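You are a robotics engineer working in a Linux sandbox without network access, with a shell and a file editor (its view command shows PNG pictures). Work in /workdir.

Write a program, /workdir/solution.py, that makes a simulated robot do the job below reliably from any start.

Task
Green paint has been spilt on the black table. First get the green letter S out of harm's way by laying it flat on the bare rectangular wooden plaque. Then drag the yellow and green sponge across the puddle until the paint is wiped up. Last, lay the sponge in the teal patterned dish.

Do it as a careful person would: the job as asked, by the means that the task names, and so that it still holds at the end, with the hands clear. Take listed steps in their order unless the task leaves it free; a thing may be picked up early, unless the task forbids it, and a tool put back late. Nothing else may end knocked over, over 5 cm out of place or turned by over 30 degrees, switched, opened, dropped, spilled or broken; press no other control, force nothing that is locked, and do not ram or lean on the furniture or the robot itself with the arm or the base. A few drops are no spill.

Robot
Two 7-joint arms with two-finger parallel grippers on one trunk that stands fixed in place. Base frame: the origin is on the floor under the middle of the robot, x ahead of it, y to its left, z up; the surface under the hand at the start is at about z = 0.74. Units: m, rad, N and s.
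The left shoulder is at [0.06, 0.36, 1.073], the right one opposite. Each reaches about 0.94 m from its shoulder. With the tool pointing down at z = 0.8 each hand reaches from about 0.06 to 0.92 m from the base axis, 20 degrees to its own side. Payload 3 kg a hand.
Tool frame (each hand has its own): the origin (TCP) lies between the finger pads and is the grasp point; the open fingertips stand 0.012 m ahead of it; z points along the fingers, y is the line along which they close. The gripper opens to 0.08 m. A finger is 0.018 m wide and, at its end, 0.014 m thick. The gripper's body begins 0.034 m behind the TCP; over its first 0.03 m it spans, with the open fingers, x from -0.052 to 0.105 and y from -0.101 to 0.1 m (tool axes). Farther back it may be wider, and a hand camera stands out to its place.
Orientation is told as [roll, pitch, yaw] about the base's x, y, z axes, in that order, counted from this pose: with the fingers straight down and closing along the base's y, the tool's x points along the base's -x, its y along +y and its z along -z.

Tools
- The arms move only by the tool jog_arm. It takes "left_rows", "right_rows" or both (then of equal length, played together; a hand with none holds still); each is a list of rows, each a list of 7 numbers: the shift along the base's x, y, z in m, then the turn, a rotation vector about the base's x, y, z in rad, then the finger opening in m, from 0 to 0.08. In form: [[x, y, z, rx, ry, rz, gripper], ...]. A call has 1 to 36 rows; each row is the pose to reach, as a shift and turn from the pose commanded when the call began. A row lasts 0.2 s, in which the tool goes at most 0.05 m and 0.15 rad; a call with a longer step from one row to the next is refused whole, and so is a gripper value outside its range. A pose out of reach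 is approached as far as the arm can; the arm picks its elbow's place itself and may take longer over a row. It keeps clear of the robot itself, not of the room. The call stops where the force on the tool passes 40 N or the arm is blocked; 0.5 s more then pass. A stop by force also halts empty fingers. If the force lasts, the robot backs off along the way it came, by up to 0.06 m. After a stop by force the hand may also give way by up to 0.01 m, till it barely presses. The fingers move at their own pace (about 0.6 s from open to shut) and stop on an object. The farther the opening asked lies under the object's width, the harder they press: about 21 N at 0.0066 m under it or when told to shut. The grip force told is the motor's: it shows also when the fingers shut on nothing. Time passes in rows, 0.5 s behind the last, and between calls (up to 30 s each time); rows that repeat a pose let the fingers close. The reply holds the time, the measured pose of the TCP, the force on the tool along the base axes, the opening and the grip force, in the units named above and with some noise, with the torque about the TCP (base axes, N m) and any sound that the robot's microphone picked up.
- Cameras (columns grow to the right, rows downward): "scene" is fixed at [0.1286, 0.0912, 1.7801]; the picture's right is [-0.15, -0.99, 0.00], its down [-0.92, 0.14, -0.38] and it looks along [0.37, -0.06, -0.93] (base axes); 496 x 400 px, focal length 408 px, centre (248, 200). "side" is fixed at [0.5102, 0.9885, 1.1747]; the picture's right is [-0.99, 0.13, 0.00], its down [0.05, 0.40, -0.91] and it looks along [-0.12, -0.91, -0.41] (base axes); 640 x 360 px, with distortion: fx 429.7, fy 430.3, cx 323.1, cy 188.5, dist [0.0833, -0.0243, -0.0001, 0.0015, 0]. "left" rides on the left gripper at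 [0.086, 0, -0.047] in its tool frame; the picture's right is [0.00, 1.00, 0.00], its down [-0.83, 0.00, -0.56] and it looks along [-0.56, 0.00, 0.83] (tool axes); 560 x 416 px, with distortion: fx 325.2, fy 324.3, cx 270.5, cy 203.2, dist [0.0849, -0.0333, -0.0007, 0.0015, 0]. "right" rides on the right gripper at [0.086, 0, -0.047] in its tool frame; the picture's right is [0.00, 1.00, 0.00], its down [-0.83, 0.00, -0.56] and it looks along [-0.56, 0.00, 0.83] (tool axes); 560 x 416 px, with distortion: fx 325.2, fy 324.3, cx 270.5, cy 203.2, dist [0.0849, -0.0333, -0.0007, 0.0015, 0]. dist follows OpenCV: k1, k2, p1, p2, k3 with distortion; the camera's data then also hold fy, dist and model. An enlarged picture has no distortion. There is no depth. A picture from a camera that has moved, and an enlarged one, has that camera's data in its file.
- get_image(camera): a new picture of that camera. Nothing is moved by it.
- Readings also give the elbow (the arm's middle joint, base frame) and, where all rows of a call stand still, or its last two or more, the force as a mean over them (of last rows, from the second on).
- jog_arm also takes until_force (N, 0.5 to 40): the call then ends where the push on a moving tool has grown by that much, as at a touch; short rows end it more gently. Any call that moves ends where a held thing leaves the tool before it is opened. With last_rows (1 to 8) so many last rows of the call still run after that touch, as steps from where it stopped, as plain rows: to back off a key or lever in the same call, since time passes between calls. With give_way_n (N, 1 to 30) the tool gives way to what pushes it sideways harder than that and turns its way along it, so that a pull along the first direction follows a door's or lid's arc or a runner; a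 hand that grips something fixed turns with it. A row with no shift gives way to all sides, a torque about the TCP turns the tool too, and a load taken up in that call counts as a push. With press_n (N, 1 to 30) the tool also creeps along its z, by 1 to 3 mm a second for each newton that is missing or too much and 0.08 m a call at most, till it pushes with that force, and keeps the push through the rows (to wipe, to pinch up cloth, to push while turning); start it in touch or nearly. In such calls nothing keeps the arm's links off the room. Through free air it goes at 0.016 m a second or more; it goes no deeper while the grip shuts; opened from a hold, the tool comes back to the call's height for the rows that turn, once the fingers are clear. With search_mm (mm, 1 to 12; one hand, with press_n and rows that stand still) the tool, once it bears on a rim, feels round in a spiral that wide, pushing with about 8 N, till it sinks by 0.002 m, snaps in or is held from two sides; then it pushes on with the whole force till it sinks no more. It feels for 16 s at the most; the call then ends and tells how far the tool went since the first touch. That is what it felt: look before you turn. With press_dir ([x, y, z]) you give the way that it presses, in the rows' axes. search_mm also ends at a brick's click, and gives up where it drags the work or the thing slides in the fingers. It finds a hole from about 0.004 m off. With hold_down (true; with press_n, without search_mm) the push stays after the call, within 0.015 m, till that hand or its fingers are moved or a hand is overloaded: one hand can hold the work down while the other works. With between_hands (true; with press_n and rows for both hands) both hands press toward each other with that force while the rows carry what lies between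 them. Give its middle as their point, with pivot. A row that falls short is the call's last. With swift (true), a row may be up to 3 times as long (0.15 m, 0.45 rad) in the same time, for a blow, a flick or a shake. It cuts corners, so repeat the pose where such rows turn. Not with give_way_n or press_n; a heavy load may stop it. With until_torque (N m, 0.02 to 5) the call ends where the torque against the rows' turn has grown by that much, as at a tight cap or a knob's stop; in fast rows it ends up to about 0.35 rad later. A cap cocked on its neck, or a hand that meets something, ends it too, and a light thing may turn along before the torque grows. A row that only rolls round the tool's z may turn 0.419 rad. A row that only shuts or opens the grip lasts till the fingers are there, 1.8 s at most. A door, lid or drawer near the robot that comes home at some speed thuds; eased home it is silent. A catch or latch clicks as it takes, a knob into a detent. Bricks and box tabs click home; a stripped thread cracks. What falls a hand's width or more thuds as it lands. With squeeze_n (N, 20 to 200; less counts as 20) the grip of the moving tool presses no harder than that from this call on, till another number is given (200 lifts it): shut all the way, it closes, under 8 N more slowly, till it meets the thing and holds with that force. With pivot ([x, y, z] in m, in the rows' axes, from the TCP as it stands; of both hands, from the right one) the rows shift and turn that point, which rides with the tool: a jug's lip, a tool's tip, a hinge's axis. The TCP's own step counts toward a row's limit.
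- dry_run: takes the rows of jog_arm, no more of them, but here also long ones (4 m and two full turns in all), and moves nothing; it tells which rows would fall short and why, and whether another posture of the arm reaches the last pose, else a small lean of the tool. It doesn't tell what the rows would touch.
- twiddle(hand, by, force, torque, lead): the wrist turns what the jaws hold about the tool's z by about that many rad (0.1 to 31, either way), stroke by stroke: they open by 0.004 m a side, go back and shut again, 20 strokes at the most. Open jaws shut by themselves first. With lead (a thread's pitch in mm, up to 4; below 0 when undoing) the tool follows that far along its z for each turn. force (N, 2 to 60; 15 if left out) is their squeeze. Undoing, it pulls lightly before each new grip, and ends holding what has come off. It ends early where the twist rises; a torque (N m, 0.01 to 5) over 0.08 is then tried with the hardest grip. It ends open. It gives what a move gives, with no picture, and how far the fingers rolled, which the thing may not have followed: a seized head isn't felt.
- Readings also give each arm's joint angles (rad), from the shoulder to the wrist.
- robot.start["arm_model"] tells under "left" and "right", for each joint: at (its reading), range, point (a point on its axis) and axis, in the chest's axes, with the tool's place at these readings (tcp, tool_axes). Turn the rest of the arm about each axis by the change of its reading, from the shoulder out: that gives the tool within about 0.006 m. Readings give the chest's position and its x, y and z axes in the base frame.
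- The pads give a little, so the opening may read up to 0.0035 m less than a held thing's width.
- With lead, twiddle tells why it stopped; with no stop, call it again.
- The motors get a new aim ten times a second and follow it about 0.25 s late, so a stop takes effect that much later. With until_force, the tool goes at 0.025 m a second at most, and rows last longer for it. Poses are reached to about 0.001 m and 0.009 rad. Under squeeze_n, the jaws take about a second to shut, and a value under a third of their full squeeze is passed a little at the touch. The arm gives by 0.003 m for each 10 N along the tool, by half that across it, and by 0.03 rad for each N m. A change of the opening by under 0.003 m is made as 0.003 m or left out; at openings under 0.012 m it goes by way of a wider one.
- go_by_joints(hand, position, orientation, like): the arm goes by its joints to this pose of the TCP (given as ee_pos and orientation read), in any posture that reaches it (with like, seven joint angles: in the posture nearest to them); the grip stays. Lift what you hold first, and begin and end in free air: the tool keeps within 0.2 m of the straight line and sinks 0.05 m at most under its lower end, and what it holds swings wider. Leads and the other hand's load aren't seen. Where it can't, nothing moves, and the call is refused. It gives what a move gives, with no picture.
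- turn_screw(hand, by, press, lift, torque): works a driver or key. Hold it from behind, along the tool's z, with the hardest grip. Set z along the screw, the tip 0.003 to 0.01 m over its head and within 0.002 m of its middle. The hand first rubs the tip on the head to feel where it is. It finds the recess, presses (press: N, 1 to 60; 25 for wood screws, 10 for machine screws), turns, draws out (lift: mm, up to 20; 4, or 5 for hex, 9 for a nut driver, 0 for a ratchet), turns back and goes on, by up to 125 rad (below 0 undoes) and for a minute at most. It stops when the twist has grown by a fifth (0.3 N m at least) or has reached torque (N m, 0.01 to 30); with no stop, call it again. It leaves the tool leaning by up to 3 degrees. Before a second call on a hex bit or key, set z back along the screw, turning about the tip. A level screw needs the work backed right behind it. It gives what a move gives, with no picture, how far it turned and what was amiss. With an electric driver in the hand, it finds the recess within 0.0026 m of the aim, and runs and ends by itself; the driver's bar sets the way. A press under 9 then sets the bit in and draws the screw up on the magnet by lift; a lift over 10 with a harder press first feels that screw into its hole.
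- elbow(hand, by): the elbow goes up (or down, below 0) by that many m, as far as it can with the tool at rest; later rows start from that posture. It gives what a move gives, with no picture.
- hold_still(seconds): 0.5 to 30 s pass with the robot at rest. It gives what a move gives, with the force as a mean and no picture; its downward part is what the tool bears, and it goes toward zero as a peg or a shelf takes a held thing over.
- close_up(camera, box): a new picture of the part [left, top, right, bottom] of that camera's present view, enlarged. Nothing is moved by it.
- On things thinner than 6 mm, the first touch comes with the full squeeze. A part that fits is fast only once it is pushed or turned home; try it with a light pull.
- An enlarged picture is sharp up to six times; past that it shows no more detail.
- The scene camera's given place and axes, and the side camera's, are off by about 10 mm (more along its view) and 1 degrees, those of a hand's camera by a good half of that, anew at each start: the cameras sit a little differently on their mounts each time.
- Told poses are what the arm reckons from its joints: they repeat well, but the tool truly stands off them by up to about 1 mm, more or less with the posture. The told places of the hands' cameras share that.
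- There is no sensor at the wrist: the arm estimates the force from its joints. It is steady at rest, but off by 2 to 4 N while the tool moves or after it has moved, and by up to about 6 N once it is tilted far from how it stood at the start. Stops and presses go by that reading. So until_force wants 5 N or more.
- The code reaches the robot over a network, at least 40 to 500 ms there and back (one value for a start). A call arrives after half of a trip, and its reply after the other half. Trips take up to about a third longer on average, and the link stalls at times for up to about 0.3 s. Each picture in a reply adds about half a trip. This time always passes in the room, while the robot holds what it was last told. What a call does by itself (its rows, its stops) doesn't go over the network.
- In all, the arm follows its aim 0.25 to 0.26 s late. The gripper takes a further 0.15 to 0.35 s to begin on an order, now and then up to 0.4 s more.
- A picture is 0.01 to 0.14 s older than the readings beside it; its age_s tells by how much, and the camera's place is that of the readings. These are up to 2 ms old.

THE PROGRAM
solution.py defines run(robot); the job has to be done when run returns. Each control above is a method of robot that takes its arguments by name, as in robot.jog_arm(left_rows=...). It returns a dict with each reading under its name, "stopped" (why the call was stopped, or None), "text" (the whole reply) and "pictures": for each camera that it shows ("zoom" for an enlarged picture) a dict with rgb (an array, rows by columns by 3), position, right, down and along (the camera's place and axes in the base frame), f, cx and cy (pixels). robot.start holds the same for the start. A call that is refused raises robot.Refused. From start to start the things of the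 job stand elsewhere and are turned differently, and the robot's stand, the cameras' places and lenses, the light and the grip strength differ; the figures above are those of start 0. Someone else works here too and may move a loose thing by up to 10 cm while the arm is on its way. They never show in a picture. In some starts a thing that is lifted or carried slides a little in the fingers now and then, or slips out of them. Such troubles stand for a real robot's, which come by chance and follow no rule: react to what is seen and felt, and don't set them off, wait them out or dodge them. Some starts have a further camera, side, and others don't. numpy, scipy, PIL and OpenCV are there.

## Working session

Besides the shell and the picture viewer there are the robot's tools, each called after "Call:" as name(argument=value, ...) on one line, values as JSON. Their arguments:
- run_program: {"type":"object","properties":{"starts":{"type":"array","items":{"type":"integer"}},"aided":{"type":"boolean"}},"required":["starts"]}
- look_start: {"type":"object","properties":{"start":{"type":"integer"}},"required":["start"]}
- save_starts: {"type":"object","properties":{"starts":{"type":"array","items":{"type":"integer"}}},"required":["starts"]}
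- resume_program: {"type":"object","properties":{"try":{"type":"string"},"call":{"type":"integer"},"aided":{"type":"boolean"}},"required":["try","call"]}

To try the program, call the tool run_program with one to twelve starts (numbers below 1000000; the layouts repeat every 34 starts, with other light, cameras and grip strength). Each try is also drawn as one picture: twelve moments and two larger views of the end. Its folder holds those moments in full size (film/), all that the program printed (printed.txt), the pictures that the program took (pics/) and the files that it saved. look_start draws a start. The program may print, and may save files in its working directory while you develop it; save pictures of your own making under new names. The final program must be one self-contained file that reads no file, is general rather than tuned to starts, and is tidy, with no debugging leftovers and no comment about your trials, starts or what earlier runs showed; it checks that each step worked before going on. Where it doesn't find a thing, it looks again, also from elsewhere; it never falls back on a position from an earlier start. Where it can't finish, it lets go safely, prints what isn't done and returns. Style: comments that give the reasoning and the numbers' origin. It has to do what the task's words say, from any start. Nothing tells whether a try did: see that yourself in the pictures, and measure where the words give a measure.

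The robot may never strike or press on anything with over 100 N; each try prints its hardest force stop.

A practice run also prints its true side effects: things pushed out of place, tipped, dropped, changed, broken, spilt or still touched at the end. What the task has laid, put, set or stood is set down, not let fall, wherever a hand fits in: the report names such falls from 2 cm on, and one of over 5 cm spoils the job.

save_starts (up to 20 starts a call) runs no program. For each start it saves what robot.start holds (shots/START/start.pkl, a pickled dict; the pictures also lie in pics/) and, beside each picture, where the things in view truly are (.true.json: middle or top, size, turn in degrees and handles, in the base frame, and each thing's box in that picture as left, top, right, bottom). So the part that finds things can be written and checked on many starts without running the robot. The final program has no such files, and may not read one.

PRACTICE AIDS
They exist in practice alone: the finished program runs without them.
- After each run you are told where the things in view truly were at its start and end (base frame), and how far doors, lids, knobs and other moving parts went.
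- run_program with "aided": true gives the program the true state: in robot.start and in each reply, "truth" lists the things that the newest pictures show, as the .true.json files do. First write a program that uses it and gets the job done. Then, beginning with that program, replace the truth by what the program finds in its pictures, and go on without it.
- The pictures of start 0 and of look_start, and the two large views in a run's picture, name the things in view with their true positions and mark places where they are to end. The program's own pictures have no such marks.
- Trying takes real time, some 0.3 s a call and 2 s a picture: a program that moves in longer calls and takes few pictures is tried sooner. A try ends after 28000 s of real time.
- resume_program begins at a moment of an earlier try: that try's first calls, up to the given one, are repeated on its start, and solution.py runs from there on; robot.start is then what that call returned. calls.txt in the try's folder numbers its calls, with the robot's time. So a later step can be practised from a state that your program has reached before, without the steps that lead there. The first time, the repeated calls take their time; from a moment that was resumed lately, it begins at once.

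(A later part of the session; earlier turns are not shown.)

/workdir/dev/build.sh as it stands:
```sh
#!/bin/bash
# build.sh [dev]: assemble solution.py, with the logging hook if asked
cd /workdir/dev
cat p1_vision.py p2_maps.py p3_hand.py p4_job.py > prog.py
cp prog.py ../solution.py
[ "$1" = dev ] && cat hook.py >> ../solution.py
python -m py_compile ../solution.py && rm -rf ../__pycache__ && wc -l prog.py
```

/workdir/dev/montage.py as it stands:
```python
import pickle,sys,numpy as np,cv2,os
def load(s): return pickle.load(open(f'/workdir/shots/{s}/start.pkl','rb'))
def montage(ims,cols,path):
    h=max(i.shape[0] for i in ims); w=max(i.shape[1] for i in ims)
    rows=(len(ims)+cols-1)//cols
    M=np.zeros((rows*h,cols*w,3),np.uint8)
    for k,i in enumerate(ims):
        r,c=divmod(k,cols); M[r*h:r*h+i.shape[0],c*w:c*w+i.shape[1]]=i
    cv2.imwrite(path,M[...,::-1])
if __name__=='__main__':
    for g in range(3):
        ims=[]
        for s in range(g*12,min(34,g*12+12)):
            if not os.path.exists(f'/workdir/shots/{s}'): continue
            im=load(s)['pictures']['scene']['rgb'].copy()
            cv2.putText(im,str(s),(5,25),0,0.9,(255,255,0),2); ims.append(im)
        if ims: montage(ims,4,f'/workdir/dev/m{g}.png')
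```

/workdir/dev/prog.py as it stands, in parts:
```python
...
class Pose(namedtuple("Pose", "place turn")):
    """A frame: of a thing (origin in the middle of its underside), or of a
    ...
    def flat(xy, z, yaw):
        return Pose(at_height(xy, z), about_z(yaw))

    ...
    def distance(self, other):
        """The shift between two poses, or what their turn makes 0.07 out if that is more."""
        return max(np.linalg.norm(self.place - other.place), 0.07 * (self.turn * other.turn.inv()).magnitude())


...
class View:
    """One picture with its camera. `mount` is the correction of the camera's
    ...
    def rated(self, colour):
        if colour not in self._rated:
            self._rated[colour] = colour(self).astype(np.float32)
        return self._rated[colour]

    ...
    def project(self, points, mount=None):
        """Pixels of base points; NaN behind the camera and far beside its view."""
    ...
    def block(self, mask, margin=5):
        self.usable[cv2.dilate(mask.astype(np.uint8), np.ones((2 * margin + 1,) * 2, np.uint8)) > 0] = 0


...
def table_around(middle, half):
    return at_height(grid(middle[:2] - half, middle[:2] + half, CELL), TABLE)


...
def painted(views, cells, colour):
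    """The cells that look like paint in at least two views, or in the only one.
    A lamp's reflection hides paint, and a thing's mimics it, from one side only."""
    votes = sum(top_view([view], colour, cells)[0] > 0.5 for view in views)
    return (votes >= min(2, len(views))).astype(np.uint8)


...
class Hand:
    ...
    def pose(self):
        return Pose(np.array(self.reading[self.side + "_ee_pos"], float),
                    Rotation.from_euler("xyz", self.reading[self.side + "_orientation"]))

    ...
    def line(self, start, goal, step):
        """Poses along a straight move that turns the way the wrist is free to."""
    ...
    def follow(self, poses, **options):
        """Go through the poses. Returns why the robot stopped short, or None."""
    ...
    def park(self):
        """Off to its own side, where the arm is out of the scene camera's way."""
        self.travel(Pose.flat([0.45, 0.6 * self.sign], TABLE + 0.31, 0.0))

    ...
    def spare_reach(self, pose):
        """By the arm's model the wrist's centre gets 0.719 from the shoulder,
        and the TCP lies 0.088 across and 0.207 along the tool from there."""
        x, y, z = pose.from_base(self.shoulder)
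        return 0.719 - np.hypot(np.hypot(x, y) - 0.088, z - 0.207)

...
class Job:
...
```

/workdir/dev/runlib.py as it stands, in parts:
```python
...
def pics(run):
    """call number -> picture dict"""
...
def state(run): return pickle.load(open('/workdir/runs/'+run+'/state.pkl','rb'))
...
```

View /workdir/runs/013_start29/film.png

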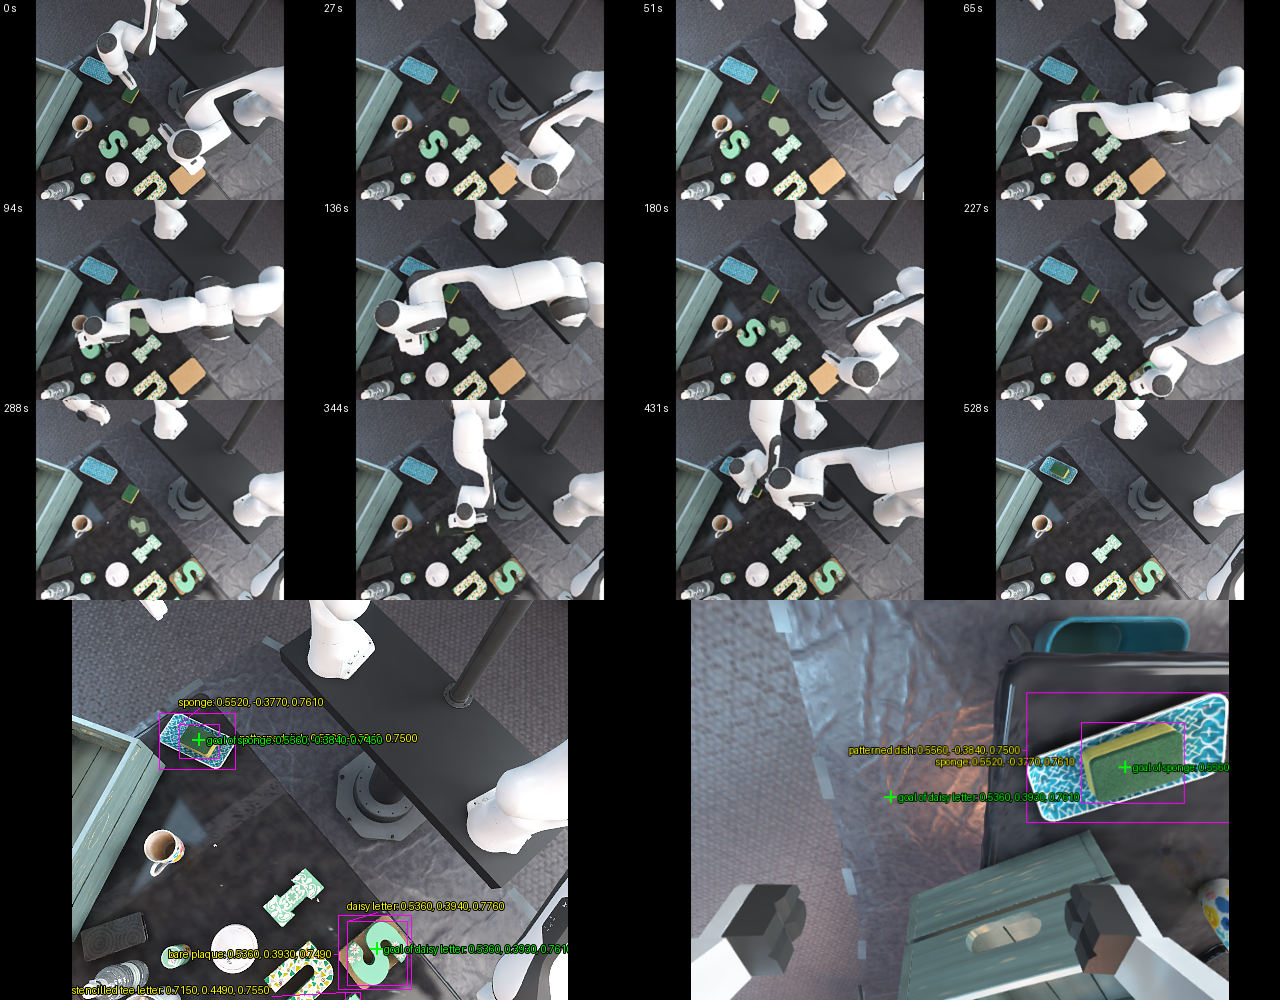

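Call:
run_program(starts=[48,49,50,51,52,55,56,57,58,59,60,61], aided=true)

```text
start 48: the program ran to its end; ended at 385 s after 168 calls; force stops 0; side effects: none; picture: runs/014_start48/film.png
truly, at the start (base frame, m): daisy letter middle [0.688, 0.024, 0.758], turned -90.0 degrees; bare plaque middle [0.453, 0.345, 0.749], turned 94.0 degrees; sponge middle [0.457, -0.193, 0.756]; patterned dish top [0.48, -0.371, 0.745], turned -86.0 degrees; patterned dish middle [0.48, -0.371, 0.75], turned -86.0 degrees; mosaic letter middle [0.668, 0.323, 0.755], turned -90.0 degrees; tub lid middle [0.754, 0.161, 0.789], turned -144.0 degrees; stencilled serif letter middle [0.563, 0.157, 0.755], turned -90.0 degrees; filler tub middle [0.754, 0.161, 0.765], turned -144.0 degrees; stencilled tee letter middle [0.665, 0.449, 0.755], turned -90.0 degrees; filler crumb middle [0.662, -0.082, 0.741], turned -39.0 degrees; flowered mug middle [0.761, -0.145, 0.791], turned -154.0 degrees; jar lid middle [0.917, 0.334, 0.819], turned -155.0 degrees; jar lid middle [0.878, 0.083, 0.805], turned -97.0 degrees; mint paint jar middle [0.878, 0.083, 0.775], turned -97.0 degrees; sage paint jar middle [0.917, 0.334, 0.782], turned -155.0 degrees
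truly, at the end (base frame, m): daisy letter middle [0.45, 0.345, 0.776], turned 6.0 degrees; bare plaque middle [0.453, 0.345, 0.749], turned 94.0 degrees; sponge middle [0.481, -0.37, 0.761]; patterned dish top [0.48, -0.371, 0.745], turned -86.0 degrees; patterned dish middle [0.48, -0.371, 0.75], turned -86.0 degrees; stencilled tee letter middle [0.665, 0.449, 0.755], turned -90.0 degrees
truly, parts that move: phone cover turns from 0 (shut) to 175 (open) degrees: -0 at the start, -0 to -0 on the way, -0 at the end
the letter S has moved
paint left: 9.6 cm2
paint left: 0.0 cm2
Done.

start 49: the program ran to its end; ended at 398 s after 165 calls; force stops 0; side effects: none; picture: runs/014_start49/film.png
truly, at the start (base frame, m): daisy letter middle [0.638, 0.024, 0.758], turned -90.0 degrees; bare plaque middle [0.457, 0.407, 0.749], turned 93.0 degrees; sponge middle [0.513, -0.169, 0.756]; patterned dish top [0.388, -0.376, 0.745], turned -83.0 degrees; stencilled serif letter middle [0.513, 0.156, 0.755], turned -90.0 degrees; filler crumb middle [0.469, 0.202, 0.741], turned -90.0 degrees; tub lid middle [0.704, 0.16, 0.789], turned -144.0 degrees; flowered mug middle [0.711, -0.145, 0.791], turned -154.0 degrees; mosaic letter middle [0.618, 0.322, 0.755], turned -90.0 degrees; filler tub middle [0.704, 0.16, 0.765], turned -144.0 degrees; filler crumb middle [0.612, -0.082, 0.741], turned -39.0 degrees; patterned dish middle [0.388, -0.376, 0.75], turned -83.0 degrees; jar lid middle [0.828, 0.082, 0.805], turned -97.0 degrees; stencilled tee letter middle [0.615, 0.449, 0.755], turned -90.0 degrees; mint paint jar middle [0.828, 0.082, 0.775], turned -97.0 degrees; jar lid middle [0.867, 0.334, 0.819], turned -155.0 degrees
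truly, at the end (base frame, m): daisy letter middle [0.455, 0.408, 0.776], turned 5.0 degrees; bare plaque middle [0.457, 0.407, 0.749], turned 93.0 degrees; sponge middle [0.387, -0.375, 0.761]; patterned dish top [0.388, -0.376, 0.745], turned -83.0 degrees; filler crumb middle [0.536, 0.539, 0.741], turned 14.0 degrees; stencilled tee letter middle [0.615, 0.449, 0.755], turned -90.0 degrees; patterned dish middle [0.388, -0.376, 0.75], turned -83.0 degrees; mosaic letter middle [0.618, 0.322, 0.755], turned -90.0 degrees
truly, parts that move: phone cover turns from 0 (shut) to 175 (open) degrees: -0 at the start, -0 to -0 on the way, -0 at the end
paint left: 13.0 cm2
paint left: 0.6 cm2
paint left: 0.0 cm2
Done.

start 50: the program ran to its end; ended at 495 s after 228 calls; force stops 0; side effects: none; picture: runs/014_start50/film.png
truly, at the start (base frame, m): daisy letter middle [0.722, 0.005, 0.758], turned 95.0 degrees; bare plaque middle [0.463, 0.39, 0.749], turned 90.0 degrees; sponge middle [0.447, -0.118, 0.756]; patterned dish top [0.478, -0.417, 0.745], turned 81.0 degrees; filler crumb middle [0.519, 0.202, 0.741], turned -90.0 degrees; stencilled serif letter middle [0.563, 0.156, 0.755], turned -90.0 degrees; mosaic letter middle [0.668, 0.322, 0.755], turned -90.0 degrees; flowered mug middle [0.761, -0.145, 0.791], turned -154.0 degrees; tub lid middle [0.754, 0.16, 0.789], turned -144.0 degrees; patterned dish middle [0.478, -0.417, 0.75], turned 81.0 degrees; filler crumb middle [0.662, -0.082, 0.741], turned -39.0 degrees; filler tub middle [0.754, 0.16, 0.765], turned -144.0 degrees; stencilled tee letter middle [0.665, 0.449, 0.755], turned -90.0 degrees; jar lid middle [0.878, 0.082, 0.805], turned -97.0 degrees
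truly, at the end (base frame, m): daisy letter middle [0.464, 0.39, 0.776], turned -179.0 degrees; bare plaque middle [0.463, 0.39, 0.749], turned 90.0 degrees; sponge middle [0.479, -0.416, 0.761]; patterned dish top [0.478, -0.417, 0.745], turned 81.0 degrees; patterned dish middle [0.478, -0.417, 0.75], turned 81.0 degrees; stencilled tee letter middle [0.665, 0.449, 0.755], turned -90.0 degrees
truly, parts that move: phone cover turns from 0 (shut) to 175 (open) degrees: -0 at the start, -0 to -0 on the way, -0 at the end
paint left: 11.4 cm2
paint left: 0.3 cm2
paint left: 0.7 cm2
paint left: 0.6 cm2
paint left: 0.6 cm2
paint left: 0.7 cm2
paint left: 0.7 cm2
paint left: 0.8 cm2
paint left: 0.6 cm2
paint left: 0.4 cm2
Not done: the paint is not all wiped up

start 51: the program ran to its end; ended at 444 s after 186 calls; force stops 0; side effects: none; picture: runs/014_start51/film.png
truly, at the start (base frame, m): daisy letter middle [0.64, 0.014, 0.758], turned -96.0 degrees; bare plaque middle [0.423, 0.407, 0.749], turned 54.0 degrees; sponge middle [0.47, -0.14, 0.756]; patterned dish top [0.395, -0.394, 0.745], turned -92.0 degrees; stencilled serif letter middle [0.513, 0.157, 0.755], turned -90.0 degrees; tub lid middle [0.704, 0.161, 0.789], turned -144.0 degrees; filler crumb middle [0.469, 0.202, 0.741], turned -90.0 degrees; filler tub middle [0.704, 0.161, 0.765], turned -144.0 degrees; mosaic letter middle [0.618, 0.323, 0.755], turned -90.0 degrees; patterned dish middle [0.395, -0.394, 0.75], turned -92.0 degrees; flowered mug middle [0.711, -0.145, 0.791], turned -154.0 degrees; jar lid middle [0.828, 0.083, 0.805], turned -97.0 degrees; filler crumb middle [0.612, -0.082, 0.741], turned -39.0 degrees; mint paint jar middle [0.828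, 0.083, 0.775], turned -97.0 degrees; stencilled tee letter middle [0.615, 0.449, 0.755], turned -90.0 degrees; jar lid middle [0.867, 0.334, 0.819], turned -155.0 degrees
truly, at the end (base frame, m): daisy letter middle [0.421, 0.409, 0.776], turned -33.0 degrees; bare plaque middle [0.423, 0.407, 0.749], turned 54.0 degrees; sponge middle [0.394, -0.394, 0.761]; patterned dish top [0.395, -0.394, 0.745], turned -92.0 degrees; filler crumb middle [0.536, 0.539, 0.741], turned 14.0 degrees; patterned dish middle [0.395, -0.394, 0.75], turned -92.0 degrees; stencilled tee letter middle [0.615, 0.449, 0.755], turned -90.0 degrees; mosaic letter middle [0.618, 0.323, 0.755], turned -90.0 degrees
truly, parts that move: phone cover turns from 0 (shut) to 175 (open) degrees: -0 at the start, -0 to -0 on the way, -0 at the end
the letter S has moved
paint left: 7.4 cm2
paint left: 0.0 cm2
Done.

start 52: the program ran to its end; ended at 420 s after 187 calls; force stops 0; side effects: none; picture: runs/014_start52/film.png
truly, at the start (base frame, m): daisy letter middle [0.638, 0.074, 0.758], turned -90.0 degrees; bare plaque middle [0.426, 0.399, 0.749], turned 61.0 degrees; sponge middle [0.457, -0.108, 0.756]; patterned dish top [0.418, -0.323, 0.745], turned 52.0 degrees; filler crumb middle [0.469, 0.252, 0.741], turned -90.0 degrees; stencilled serif letter middle [0.513, 0.206, 0.755], turned -90.0 degrees; mosaic letter middle [0.618, 0.372, 0.755], turned -90.0 degrees; tub lid middle [0.704, 0.21, 0.789], turned -144.0 degrees; flowered mug middle [0.711, -0.095, 0.791], turned -154.0 degrees; filler tub middle [0.704, 0.21, 0.765], turned -144.0 degrees; patterned dish middle [0.418, -0.323, 0.75], turned 52.0 degrees; filler crumb middle [0.612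, -0.032, 0.741], turned -39.0 degrees; stencilled tee letter middle [0.615, 0.499, 0.755], turned -90.0 degrees; jar lid middle [0.828, 0.132, 0.805], turned -97.0 degrees; mint paint jar middle [0.828, 0.132, 0.775], turned -97.0 degrees; painted crate middle [0.88, -0.339, 0.829], turned -150.0 degrees
truly, at the end (base frame, m): daisy letter middle [0.424, 0.4, 0.776], turned -27.0 degrees; bare plaque middle [0.426, 0.399, 0.749], turned 61.0 degrees; sponge middle [0.418, -0.323, 0.761]; patterned dish top [0.418, -0.323, 0.745], turned 52.0 degrees; stencilled tee letter middle [0.615, 0.499, 0.755], turned -90.0 degrees; mosaic letter middle [0.618, 0.372, 0.755], turned -90.0 degrees; patterned dish middle [0.418, -0.323, 0.75], turned 52.0 degrees
truly, parts that move: phone cover turns from 0 (shut) to 175 (open) degrees: -0 at the start, -0 to -0 on the way, -0 at the end
paint left: 9.8 cm2
paint left: 0.5 cm2
paint left: 0.0 cm2
Done.

start 55: the program ran to its end; ended at 360 s after 154 calls; force stops 0; side effects: none; picture: runs/014_start55/film.png
truly, at the start (base frame, m): daisy letter middle [0.671, 0.02, 0.758], turned 91.0 degrees; bare plaque middle [0.495, 0.388, 0.749], turned 68.0 degrees; sponge middle [0.469, -0.11, 0.756]; patterned dish top [0.471, -0.429, 0.745], turned 75.0 degrees; filler crumb middle [0.519, 0.202, 0.741], turned -90.0 degrees; stencilled serif letter middle [0.563, 0.156, 0.755], turned -90.0 degrees; mosaic letter middle [0.668, 0.322, 0.755], turned -90.0 degrees; patterned dish middle [0.471, -0.429, 0.75], turned 75.0 degrees; tub lid middle [0.754, 0.16, 0.789], turned -144.0 degrees; flowered mug middle [0.761, -0.145, 0.791], turned -154.0 degrees; filler tub middle [0.754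, 0.16, 0.765], turned -144.0 degrees; filler crumb middle [0.662, -0.082, 0.741], turned -39.0 degrees; stencilled tee letter middle [0.665, 0.449, 0.755], turned -90.0 degrees; jar lid middle [0.878, 0.082, 0.805], turned -97.0 degrees; mint paint jar middle [0.878, 0.082, 0.775], turned -97.0 degrees
truly, at the end (base frame, m): daisy letter middle [0.497, 0.389, 0.776], turned 158.0 degrees; bare plaque middle [0.495, 0.388, 0.749], turned 68.0 degrees; sponge middle [0.47, -0.429, 0.761]; patterned dish top [0.471, -0.429, 0.745], turned 75.0 degrees; filler crumb middle [0.586, 0.539, 0.741], turned 14.0 degrees; patterned dish middle [0.471, -0.429, 0.75], turned 75.0 degrees; stencilled tee letter middle [0.665, 0.449, 0.755], turned -90.0 degrees
truly, parts that move: phone cover turns from 0 (shut) to 175 (open) degrees: -0 at the start, -0 to -0 on the way, -0 at the end
paint left: 13.4 cm2
paint left: 0.0 cm2
Done.

start 56: the program ran to its end; ended at 391 s after 150 calls; force stops 0; side effects: none; picture: runs/014_start56/film.png
truly, at the start (base frame, m): daisy letter middle [0.638, 0.024, 0.758], turned -90.0 degrees; bare plaque middle [0.412, 0.361, 0.749], turned -5.0 degrees; sponge middle [0.405, -0.122, 0.756]; patterned dish top [0.401, -0.39, 0.745], turned -84.0 degrees; tub lid middle [0.704, 0.16, 0.789], turned -144.0 degrees; stencilled serif letter middle [0.513, 0.156, 0.755], turned -90.0 degrees; filler tub middle [0.704, 0.16, 0.765], turned -144.0 degrees; mosaic letter middle [0.618, 0.322, 0.755], turned -90.0 degrees; flowered mug middle [0.711, -0.145, 0.791], turned -154.0 degrees; jar lid middle [0.828, 0.082, 0.805], turned -97.0 degrees; mint paint jar middle [0.828, 0.082, 0.775], turned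 -97.0 degrees; filler crumb middle [0.612, -0.082, 0.741], turned -39.0 degrees; stencilled tee letter middle [0.615, 0.449, 0.755], turned -90.0 degrees; jar lid middle [0.867, 0.334, 0.819], turned -155.0 degrees; sage paint jar middle [0.867, 0.334, 0.782], turned -155.0 degrees; black paintbrush middle [0.943, 0.178, 0.829], turned -129.0 degrees
truly, at the end (base frame, m): daisy letter middle [0.41, 0.362, 0.776], turned -95.0 degrees; bare plaque middle [0.412, 0.361, 0.749], turned -5.0 degrees; sponge middle [0.402, -0.39, 0.761]; patterned dish top [0.401, -0.39, 0.745], turned -84.0 degrees; patterned dish middle [0.401, -0.39, 0.75], turned -84.0 degrees; stencilled tee letter middle [0.615, 0.449, 0.755], turned -90.0 degrees; mosaic letter middle [0.618, 0.322, 0.755], turned -90.0 degrees
truly, parts that move: phone cover turns from 0 (shut) to 175 (open) degrees: -0 at the start, -0 to -0 on the way, -0 at the end
paint left: 12.3 cm2
paint left: 0.1 cm2
Done.

start 57: the program ran to its end; ended at 211 s after 77 calls; force stops 0; side effects: sponge was laid on the spill, not wiped over it; picture: runs/014_start57/film.png
truly, at the start (base frame, m): daisy letter middle [0.588, 0.024, 0.758], turned -90.0 degrees; bare plaque middle [0.36, 0.402, 0.749], turned -6.0 degrees; sponge middle [0.382, -0.149, 0.756]; patterned dish top [0.383, -0.348, 0.745], turned -150.0 degrees; tub lid middle [0.654, 0.16, 0.789], turned -144.0 degrees; flowered mug middle [0.661, -0.145, 0.791], turned -154.0 degrees; stencilled serif letter middle [0.463, 0.157, 0.755], turned -90.0 degrees; filler tub middle [0.654, 0.16, 0.765], turned -144.0 degrees; mosaic letter middle [0.568, 0.323, 0.755], turned -90.0 degrees; jar lid middle [0.778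, 0.082, 0.805], turned -97.0 degrees; filler crumb middle [0.562, -0.082, 0.741], turned -39.0 degrees; jar lid middle [0.817, 0.334, 0.819], turned -155.0 degrees; stencilled tee letter middle [0.565, 0.449, 0.755], turned -90.0 degrees; mint paint jar middle [0.778, 0.082, 0.775], turned -97.0 degrees; patterned dish middle [0.383, -0.348, 0.75], turned -150.0 degrees; bottle cap middle [0.895, 0.048, 0.934], turned -119.0 degrees
truly, at the end (base frame, m): daisy letter middle [0.588, 0.024, 0.758], turned -90.0 degrees; bare plaque middle [0.36, 0.402, 0.749], turned -6.0 degrees; sponge middle [0.382, -0.149, 0.756]; patterned dish top [0.383, -0.348, 0.745], turned -150.0 degrees; stencilled tee letter middle [0.565, 0.449, 0.755], turned -90.0 degrees; patterned dish middle [0.383, -0.348, 0.75], turned -150.0 degrees; mosaic letter middle [0.568, 0.323, 0.755], turned -90.0 degrees; banding wheel head middle [0.69, 0.86, 0.792], turned to -0.0 degrees (shut 0.0, open 360.0)
truly, parts that move: banding wheel head turns from 0 (shut) to 360 (open) degrees: -0 at the start, -0 to -0 on the way, -0 at the end
the left hand fell short of its goal: out of reach
the left hand fell short of its goal: out of reach
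the left hand fell short of its goal: out of reach
the left hand fell short of its goal: out of reach
the left hand fell short of its goal: out of reach
the left hand fell short of its goal: out of reach
the left hand fell short of its goal: out of reach
the left hand fell short of its goal: out of reach
the left hand fell short of its goal: out of reach
the left hand fell short of its goal: out of reach
Not done: the letter S is not on the plaque; the paint is not all wiped up; the sponge is not in the dish

start 58: the program ran to its end; ended at 395 s after 168 calls; force stops 0; side effects: none; picture: runs/014_start58/film.png
truly, at the start (base frame, m): daisy letter middle [0.688, 0.074, 0.758], turned -90.0 degrees; bare plaque middle [0.457, 0.423, 0.749], turned -90.0 degrees; sponge middle [0.454, -0.108, 0.756]; patterned dish top [0.484, -0.351, 0.745], turned 10.0 degrees; stencilled serif letter middle [0.563, 0.206, 0.755], turned -90.0 degrees; filler crumb middle [0.519, 0.252, 0.741], turned -90.0 degrees; patterned dish middle [0.484, -0.351, 0.75], turned 10.0 degrees; mosaic letter middle [0.668, 0.372, 0.755], turned -90.0 degrees; tub lid middle [0.754, 0.21, 0.789], turned -144.0 degrees; flowered mug middle [0.761, -0.095, 0.791], turned -154.0 degrees; filler tub middle [0.754, 0.21, 0.765], turned -144.0 degrees; filler crumb middle [0.662, -0.032, 0.741], turned -39.0 degrees; stencilled tee letter middle [0.665, 0.499, 0.755], turned -90.0 degrees; painted crate middle [0.93, -0.339, 0.829], turned -150.0 degrees; jar lid middle [0.878, 0.132, 0.805], turned -97.0 degrees; jar lid middle [0.917, 0.384, 0.819], turned -155.0 degrees
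truly, at the end (base frame, m): daisy letter middle [0.456, 0.422, 0.776], turned 0.0 degrees; bare plaque middle [0.457, 0.423, 0.749], turned -90.0 degrees; sponge middle [0.482, -0.35, 0.761]; patterned dish top [0.484, -0.351, 0.745], turned 10.0 degrees; filler crumb middle [0.586, 0.589, 0.741], turned 14.0 degrees; stencilled tee letter middle [0.665, 0.499, 0.755], turned -90.0 degrees; patterned dish middle [0.484, -0.351, 0.75], turned 10.0 degrees; mosaic letter middle [0.668, 0.372, 0.755], turned -90.0 degrees
truly, parts that move: phone cover turns from 0 (shut) to 175 (open) degrees: -0 at the start, -0 to -0 on the way, -0 at the end
paint left: 10.8 cm2
paint left: 0.3 cm2
paint left: 0.2 cm2
Done.

start 59: the program ran to its end; ended at 372 s after 149 calls; force stops 0; side effects: none; picture: runs/014_start59/film.png
truly, at the start (base frame, m): daisy letter middle [0.71, 0.058, 0.758], turned -83.0 degrees; bare plaque middle [0.506, 0.451, 0.749], turned 172.0 degrees; sponge middle [0.533, -0.079, 0.756]; patterned dish top [0.54, -0.392, 0.745], turned 104.0 degrees; stencilled serif letter middle [0.613, 0.206, 0.755], turned -90.0 degrees; filler crumb middle [0.569, 0.252, 0.741], turned -90.0 degrees; flowered mug middle [0.811, -0.095, 0.791], turned -154.0 degrees; mosaic letter middle [0.718, 0.372, 0.755], turned -90.0 degrees; filler crumb middle [0.712, -0.032, 0.741], turned -39.0 degrees; tub lid middle [0.804, 0.21, 0.789], turned -144.0 degrees; patterned dish middle [0.54, -0.392, 0.75], turned 104.0 degrees; filler tub middle [0.804, 0.21, 0.765], turned -144.0 degrees; stencilled tee letter middle [0.715, 0.499, 0.755], turned -90.0 degrees; jar lid middle [0.928, 0.132, 0.805], turned -97.0 degrees;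 mint paint jar middle [0.928, 0.132, 0.775], turned -97.0 degrees; painted crate middle [0.98, -0.339, 0.829], turned -150.0 degrees
truly, at the end (base frame, m): daisy letter middle [0.505, 0.452, 0.776], turned -97.0 degrees; bare plaque middle [0.506, 0.451, 0.749], turned 172.0 degrees; sponge middle [0.541, -0.392, 0.761]; patterned dish top [0.54, -0.392, 0.745], turned 104.0 degrees; filler crumb middle [0.636, 0.589, 0.741], turned 14.0 degrees; patterned dish middle [0.54, -0.392, 0.75], turned 104.0 degrees; stencilled tee letter middle [0.715, 0.499, 0.755], turned -90.0 degrees
truly, parts that move: phone cover turns from 0 (shut) to 175 (open) degrees: -0 at the start, -0 to -0 on the way, -0 at the end
paint left: 14.3 cm2
paint left: 0.2 cm2
Done.

start 60: the program ran to its end; ended at 440 s after 191 calls; force stops 0; side effects: none; picture: runs/014_start60/film.png
truly, at the start (base frame, m): daisy letter middle [0.638, -0.026, 0.758], turned -90.0 degrees; bare plaque middle [0.417, 0.318, 0.749], turned 173.0 degrees; sponge middle [0.41, -0.167, 0.756]; patterned dish top [0.453, -0.456, 0.745], turned -113.0 degrees; stencilled serif letter middle [0.513, 0.106, 0.755], turned -90.0 degrees; filler crumb middle [0.469, 0.152, 0.741], turned -90.0 degrees; tub lid middle [0.704, 0.11, 0.789], turned -144.0 degrees; flowered mug middle [0.711, -0.195, 0.791], turned -154.0 degrees; mosaic letter middle [0.618, 0.272, 0.755], turned -90.0 degrees; filler tub middle [0.704, 0.11, 0.765], turned -144.0 degrees; filler crumb middle [0.612, -0.132, 0.741], turned -39.0 degrees; patterned dish middle [0.453, -0.456, 0.75], turned -113.0 degrees; stencilled tee letter middle [0.615, 0.399, 0.755], turned -90.0 degrees; painted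 crate middle [0.88, -0.439, 0.829], turned -150.0 degrees; jar lid middle [0.828, 0.032, 0.805], turned -97.0 degrees; mint paint jar middle [0.828, 0.032, 0.775], turned -97.0 degrees
truly, at the end (base frame, m): daisy letter middle [0.417, 0.32, 0.776], turned -94.0 degrees; bare plaque middle [0.417, 0.318, 0.749], turned 173.0 degrees; sponge middle [0.452, -0.454, 0.761]; patterned dish top [0.453, -0.456, 0.745], turned -113.0 degrees; patterned dish middle [0.453, -0.456, 0.75], turned -113.0 degrees; stencilled tee letter middle [0.615, 0.399, 0.755], turned -90.0 degrees
truly, parts that move: phone cover turns from 0 (shut) to 175 (open) degrees: -0 at the start, -0 to -0 on the way, -0 at the end
the letter S has moved
paint left: 11.1 cm2
paint left: 0.1 cm2
Done.

start 61: the program ran to its end; ended at 339 s after 149 calls; force stops 0; side effects: none; picture: runs/014_start61/film.png
truly, at the start (base frame, m): daisy letter middle [0.688, -0.026, 0.758], turned -90.0 degrees; bare plaque middle [0.497, 0.304, 0.749], turned -110.0 degrees; sponge middle [0.513, -0.164, 0.756]; patterned dish top [0.452, -0.498, 0.745], turned 102.0 degrees; stencilled serif letter middle [0.563, 0.106, 0.755], turned -90.0 degrees; filler crumb middle [0.519, 0.152, 0.741], turned -90.0 degrees; mosaic letter middle [0.668, 0.272, 0.755], turned -90.0 degrees; tub lid middle [0.754, 0.11, 0.789], turned -144.0 degrees; filler tub middle [0.754, 0.11, 0.765], turned -144.0 degrees; stencilled tee letter middle [0.665, 0.399, 0.755], turned -90.0 degrees; patterned dish middle [0.452, -0.498, 0.75], turned 102.0 degrees; jar lid middle [0.878, 0.032, 0.805], turned -97.0 degrees; jar lid middle [0.917, 0.284, 0.819], turned -155.0 degrees; flowered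 mug middle [0.761, -0.195, 0.791], turned -154.0 degrees; mint paint jar middle [0.878, 0.032, 0.775], turned -97.0 degrees; sage paint jar middle [0.917, 0.284, 0.782], turned -155.0 degrees
truly, at the end (base frame, m): daisy letter middle [0.496, 0.304, 0.776], turned -17.0 degrees; bare plaque middle [0.497, 0.304, 0.749], turned -110.0 degrees; sponge middle [0.454, -0.497, 0.761]; patterned dish top [0.452, -0.498, 0.745], turned 102.0 degrees; patterned dish middle [0.452, -0.498, 0.75], turned 102.0 degrees; stencilled tee letter middle [0.665, 0.399, 0.755], turned -90.0 degrees
truly, parts that move: phone cover turns from 0 (shut) to 175 (open) degrees: -0 at the start, -0 to -0 on the way, -0 at the end
paint left: 12.3 cm2
paint left: 0.2 cm2
Done.
```

```bash
cd /workdir/dev; sed -n 1,32p ../runs/014_start57/dev_log.txt | cut -c1-190; echo; grep -n "plan_stroke\|paint_left\|find_puddle" ../runs/014_start50/dev_log.txt | cut -c1-200 | head -30; grep "picture" ../runs/014_start50/dev_log.txt | tr '\n' ' ' | sed 's/picture //g'
```

```text
1 t3.3 left 13  [0.4497, 0.5999, 1.0504] [0.0, 0.0, 0.0] F [0.3, -0.2, -0.6] 0.0799 0.0 
2 t6.7 right 12  [0.4494, -0.6002, 1.0499] [0.0, 0.0, 0.0] F [1.4, 0.5, 0.0] 0.0799 0.0 
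3 picture scene
      TRUTH daisy letter [0.588, 0.024, 0.758] -90.0 0
      TRUTH bare plaque [0.36, 0.402, 0.749] -6.0 0
      TRUTH sponge [0.382, -0.149, 0.756] None None
      TRUTH patterned dish [0.383, -0.348, 0.75] -150.0 0
4 t12.1 left 17  [0.5057, 0.031, 1.0002] [-0.002, -0.002, -0.188] F [1.2, -1.3, -0.8] 0.0799 0.0 
5 picture left
6 t16.3 left 13  [0.5646, 0.0682, 0.9504] [0.002, 0.0, -1.061] F [-0.2, -0.8, 0.7] 0.0799 0.1 
7 picture left
8 t20.8 left 14  [0.598, 0.044, 0.901] [0.002, 0.003, -1.958] F [0.1, -1.4, 0.7] 0.0799 0.0 
9 picture left
   measure . left letter S [0.5763 0.0177 0.74  ] -> Fit(P(0.5886 0.0240 0.7400 y0.5 t0.0) s0.81 e2.30)
10 t29.9 left 30  [0.2838, 0.3741, 0.9806] [0.004, -0.002, 0.321] F [0.0, -1.4, -0.4] 0.0799 0.1 
11 picture left
12 t32.0 left 19  [0.287, 0.3778, 0.9797] [0.002, -0.002, 0.239] F [-1.1, -0.6, 1.4] 0.0799 0.0 
   measure . left plaque [0.3408 0.3935 0.74  ] RAISED the left hand fell short of its goal: out of reach
13 t35.6 left 13  [0.5313, 0.0453, 0.9796] [0.002, 0.002, -0.366] F [0.7, -0.4, 0.2] 0.0799 0.0 
14 picture left
15 t41.2 left 19  [0.5947, 0.0571, 0.9299] [-0.004, 0.005, -1.765] F [1.0, -1.2, -1.2] 0.0799 0.0 
16 picture left
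   measure . left letter S [0.5886 0.024  0.74  ] -> Fit(P(0.5886 0.0244 0.7400 y0.6 t0.0) s0.81 e1.52)
17 t49.0 left 27  [0.2833, 0.3741, 0.9797] [0.002, 0.0, 0.323] F [0.1, -1.7, -0.6] 0.0799 0.1 
18 picture left
19 t51.2 left 19  [0.285, 0.3764, 0.9792] [0.002, 0.0, 0.27] F [0.9, -1.1, 0.0] 0.0799 0.0 
   measure . left plaque [0.3408 0.3935 0.74  ] RAISED the left hand fell short of its goal: out of reach
20 t54.8 left 13  [0.5312, 0.0461, 0.9805] [-0.002, -0.004, -0.37] F [1.1, -1.5, -0.3] 0.0799 0.1 
21 picture left
22 t60.2 left 19  [0.5954, 0.0564, 0.9299] [-0.007, 0.0, -1.768] F [-0.1, -0.9, -0.7] 0.0799 0.2 
23 picture left
   measure . left letter S [0.5886 0.0244 0.74  ] -> Fit(P(0.5887 0.0241 0.7400 y0.6 t0.0) s0.81 e1.52)

81:   find_puddle . -> None
113:   plan_stroke . arr(2595, 3) -> [P(0.4360 0.0780 0.7660 y60.0 t0.0), P(0.6074 -0.0210 0.7660 y60.0 t0.0), arr(2595,)]
121:   plan_stroke . arr(654, 3) -> [P(0.4561 0.0560 0.7660 y90.0 t0.0), P(0.6041 0.0560 0.7660 y90.0 t0.0), arr(654,)]
129:   plan_stroke . arr(289, 3) -> [P(0.4966 -0.0715 0.7660 y-15.0 t0.0), P(0.5260 0.0382 0.7660 y-15.0 t0.0), arr(289,)]
137:   plan_stroke . arr(8, 3) -> [P(0.4477 -0.0191 0.7660 y135.0 t0.0), P(0.5053 0.0384 0.7660 y135.0 t0.0), arr(8,)]
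154:   paint_left . -> arr(284, 3)
156:   plan_stroke . arr(284, 3) -> [P(0.5669 -0.0713 0.7660 y-60.0 t0.0), P(0.6859 -0.0026 0.7660 y-60.0 t0.0), arr(284,)]
165:   plan_stroke . arr(16, 3) -> None
175:   paint_left . -> arr(8, 3)
177:   plan_stroke . arr(8, 3) -> None
186:   paint_left . -> arr(17, 3)
188:   plan_stroke . arr(17, 3) -> None
197:   paint_left . -> arr(14, 3)
199:   plan_stroke . arr(14, 3) -> None
208:   paint_left . -> arr(14, 3)
210:   plan_stroke . arr(14, 3) -> None
219:   paint_left . -> arr(18, 3)
221:   plan_stroke . arr(18, 3) -> None
230:   paint_left . -> arr(17, 3)
232:   plan_stroke . arr(17, 3) -> None
241:   paint_left . -> arr(20, 3)
243:   plan_stroke . arr(20, 3) -> None
252:   paint_left . -> arr(15, 3)
254:   plan_stroke . arr(15, 3) -> None
263:   paint_left . -> arr(11, 3)
3 scene 5 left 7 left 9 left 11 left 13 left 15 left 17 left 19 left 21 left 23 left 28 left 38 left 40 left 42 left 44 left 47 left 49 left 51 left 53 left 55 left 57 left 60 right 62 right 64 right 66 right 68 right 70 right 72 right 74 right 76 right 78 right 105 left 107 left 109 left 120 left 122 left 124 left 129 left 131 left 133 left 138 left 140 left 142 left 147 left 149 left 151 left 156 left 158 left 160 left 165 left 167 left 169 left 174 left 176 left 178 left 183 left 185 left 187 left 192 left 194 left 196 left 200 right 210 right 212 right 214 right 216 right 219 left 221 left 223 left 225 left 
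```

```bash
cd /workdir/dev; cat prog.py > ../solution.py; cat >> ../solution.py <<'EOF'

def run(robot):
    job = Job(robot); h = job.left
    job.right.park()
    def go(r, z, yaw):
        goal = Pose.flat([0.06 + r, 0.39], z, yaw)
        h.follow(h.line(h.aim, goal, 0.025))
        print("r%.2f z%.2f yaw%.1f wrist%.3f" % (r, z, yaw, 0.719 - h.spare_reach(goal)), "off %.3f" % h.pose.distance(goal), np.round(h.reading["left_joint angles"], 2).tolist(), (h.reading["stopped"] or "")[:100])
        if h.pose.distance(goal) > .008 and not shown:
            shown.append(1); print(h.reading["text"][:400])
    shown = []
    for r in (0.30, 0.27, 0.24, 0.21):
        for yaw in (0.9, -2.6):
            go(0.42, 0.85, yaw); go(r, 0.85, yaw); go(r, 0.79, yaw); go(r, 0.97, yaw); go(r, 0.85, -0.8)
EOF
```

```text
(no output)
```

Call:
run_program(starts=[57], aided=true)

```text
start 57: the program ran to its end; ended at 129 s after 44 calls; force stops 0; side effects: sponge was laid on the spill, not wiped over it; picture: runs/015_start57/film.png
truly, at the start (base frame, m): daisy letter middle [0.588, 0.024, 0.758], turned -90.0 degrees; bare plaque middle [0.36, 0.402, 0.749], turned -6.0 degrees; sponge middle [0.382, -0.149, 0.756]; patterned dish top [0.383, -0.348, 0.745], turned -150.0 degrees; tub lid middle [0.654, 0.16, 0.789], turned -144.0 degrees; flowered mug middle [0.661, -0.145, 0.791], turned -154.0 degrees; stencilled serif letter middle [0.463, 0.157, 0.755], turned -90.0 degrees; filler tub middle [0.654, 0.16, 0.765], turned -144.0 degrees; mosaic letter middle [0.568, 0.323, 0.755], turned -90.0 degrees; jar lid middle [0.778, 0.082, 0.805], turned -97.0 degrees; filler crumb middle [0.562, -0.082, 0.741], turned -39.0 degrees; jar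 lid middle [0.817, 0.334, 0.819], turned -155.0 degrees; stencilled tee letter middle [0.565, 0.449, 0.755], turned -90.0 degrees; mint paint jar middle [0.778, 0.082, 0.775], turned -97.0 degrees; patterned dish middle [0.383, -0.348, 0.75], turned -150.0 degrees; bottle cap middle [0.895, 0.048, 0.934], turned -119.0 degrees
truly, at the end (base frame, m): daisy letter middle [0.588, 0.024, 0.758], turned -90.0 degrees; bare plaque middle [0.36, 0.402, 0.749], turned -6.0 degrees; sponge middle [0.382, -0.149, 0.756]; patterned dish top [0.383, -0.348, 0.745], turned -150.0 degrees; mosaic letter middle [0.568, 0.323, 0.755], turned -90.0 degrees; stencilled tee letter middle [0.565, 0.449, 0.755], turned -90.0 degrees; stencilled serif letter middle [0.463, 0.157, 0.755], turned -90.0 degrees; patterned dish middle [0.383, -0.348, 0.75], turned -150.0 degrees; tub lid middle [0.654, 0.16, 0.789], turned -144.0 degrees; filler tub middle [0.654, 0.16, 0.765], turned -144.0 degrees
.25, -1.14, 2.64, 0.54, 0.46, -3.06] 
r0.27 z0.85 yaw-2.6 wrist0.184 off 0.001 [2.13, 0.56, -1.87, 3.03, 1.12, 0.6, -3.43] 
r0.27 z0.79 yaw-2.6 wrist0.199 off 0.001 [1.25, 0.26, -0.99, 2.94, 1.32, 0.22, -3.64] 
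r0.27 z0.97 yaw-2.6 wrist0.211 off 0.001 [2.26, 1.11, -2.25, 2.98, 0.84, 1.22, -3.34] 
r0.27 z0.85 yaw-0.8 wrist0.184 off 0.001 [1.99, 1.04, -1.62, 3.0, 1.44, 1.05, -1.78] 
r0.42 z0.85 yaw0.9 wrist0.333 off 0.000 [1.52, 1.16, -1.47, 2.53, 1.4, 1.18, -0.05] 
r0.24 z0.85 yaw0.9 wrist0.155 off 0.017 [2.04, 1.37, -1.55, 3.03, 1.57, 1.36, -0.09] 
t: 76.7
left_ee_pos: [0.3167, 0.3904, 0.8498]
left_orientation: [0.0, 0.0, 0.899]
left_wrist_force: [-0.5, 0.5, -0.5]
left_ft_torque: [0.0, -0.14, 0.04]
left_gripper_width: 0.0799
left_gripper_force: 0.1
left_joint angles: [2.037, 1.368, -1.546, 3.033, 1.571, 1.365, -0.094]
left_elbow: [-0.0051, 0.0461, 1.135]
left hand out of reach, approached as far as the arm can: row 8 (row 8: joint 4 at its e
r0.24 z0.79 yaw0.9 wrist0.171 off 0.001 [1.91, 1.07, -1.3, 3.02, 1.78, 1.04, -0.2] 
r0.24 z0.97 yaw0.9 wrist0.186 off 0.164 [1.89, 0.72, -1.44, 3.03, 1.57, 0.71, -0.18] 
r0.24 z0.85 yaw-0.8 wrist0.155 off 0.106 [1.92, 0.84, -1.45, 3.03, 1.6, 0.83, -0.35] 
r0.42 z0.85 yaw-2.6 wrist0.333 off 0.001 [1.43, 0.66, -1.36, 2.57, 1.07, 0.75, -3.41] 
r0.24 z0.85 yaw-2.6 wrist0.155 off 0.018 [2.04, 1.02, -1.65, 3.03, 1.42, 1.03, -3.57] 
r0.24 z0.79 yaw-2.6 wrist0.171 off 0.001 [1.99, 1.3, -1.26, 3.03, 1.86, 1.27, -3.64] 
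r0.24 z0.97 yaw-2.6 wrist0.186 off 0.169 [1.98, 1.22, -1.33, 3.03, 1.76, 1.19, -3.64] 
r0.24 z0.85 yaw-0.8 wrist0.155 off 0.096 [1.94, 0.89, -1.45, 3.03, 1.6, 0.88, -3.23] 
r0.42 z0.85 yaw0.9 wrist0.333 off 0.000 [1.52, 1.1, -1.46, 2.54, 1.37, 1.12, -0.04] 
r0.21 z0.85 yaw0.9 wrist0.125 off 0.046 [2.04, 1.37, -1.55, 3.04, 1.57, 1.37, -0.09] 
r0.21 z0.79 yaw0.9 wrist0.145 off 0.072 [2.04, 1.35, -1.54, 3.04, 1.57, 1.35, -0.1] 
r0.21 z0.97 yaw0.9 wrist0.162 off 0.127 [2.04, 1.4, -1.54, 3.04, 1.57, 1.4, -0.09] 
r0.21 z0.85 yaw-0.8 wrist0.125 off 0.113 [2.03, 1.4, -1.54, 3.03, 1.57, 1.41, -0.18] 
r0.42 z0.85 yaw-2.6 wrist0.333 off 0.001 [1.55, 1.41, -1.51, 2.53, 1.53, 1.41, -3.58] 
r0.21 z0.85 yaw-2.6 wrist0.125 off 0.045 [2.04, 1.38, -1.54, 3.04, 1.58, 1.38, -3.59] 
r0.21 z0.79 yaw-2.6 wrist0.145 off 0.073 [2.03, 1.35, -1.54, 3.03, 1.57, 1.35, -3.6] 
r0.21 z0.97 yaw-2.6 wrist0.162 off 0.128 [2.04, 1.4, -1.54, 3.03, 1.58, 1.4, -3.6] 
r0.21 z0.85 yaw-0.8 wrist0.125 off 0.120 [2.03, 1.4, -1.54, 3.03, 1.57, 1.4, -3.52]
```

```bash
cd /workdir/dev; ./build.sh dev; cat > t_x.py <<'EOF'
from runlib import *
from prog import *
run='014_start50'; P=pics(run); st=state(run); ims=[]
views=[View(P[n],st['left']) for n in (156,158,160)]
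for view in views:
    standing = np.zeros(view.usable.shape, np.uint8)
    for pixel in np.clip(np.nan_to_num(view.project(st['obstacles']), nan=-99), -99, 9999):
        cv2.circle(standing, (int(pixel[0]), int(pixel[1])), 4, 1, -1)
    view.block(standing, 2)
cells=table_around(st['puddle'],.17)
pts=cells[(painted(views, cells, paint) > 0) & (np.linalg.norm(cells - st['puddle'], axis=-1) < 0.17)]
print(st['puddle'],np.round(pts[:,:2],3).tolist())
for v in views:
    im=v.picture['rgb'].copy()
    for p in v.project(pts): cv2.circle(im,(int(p[0]),int(p[1])),7,(255,0,0),1)
    ims.append(im)
for v in views: ims.append(np.stack([v.rated(paint)*255,v.usable*90,v.usable*90],2).astype(np.uint8))
montage(ims,3,'/workdir/dev/a.png')
EOF
python t_x.py
```

```text
1143 prog.py
[0.52067793 0.0303271  0.74      ] [[0.513, 0.166], [0.525, 0.182], [0.529, 0.184], [0.553, 0.164], [0.557, 0.168], [0.559, 0.152], [0.565, 0.16], [0.565, 0.162], [0.577, 0.168], [0.587, 0.168], [0.593, 0.17], [0.595, 0.15], [0.599, 0.138], [0.601, 0.152], [0.603, 0.176], [0.605, 0.164], [0.607, 0.166], [0.639, 0.124]]
```

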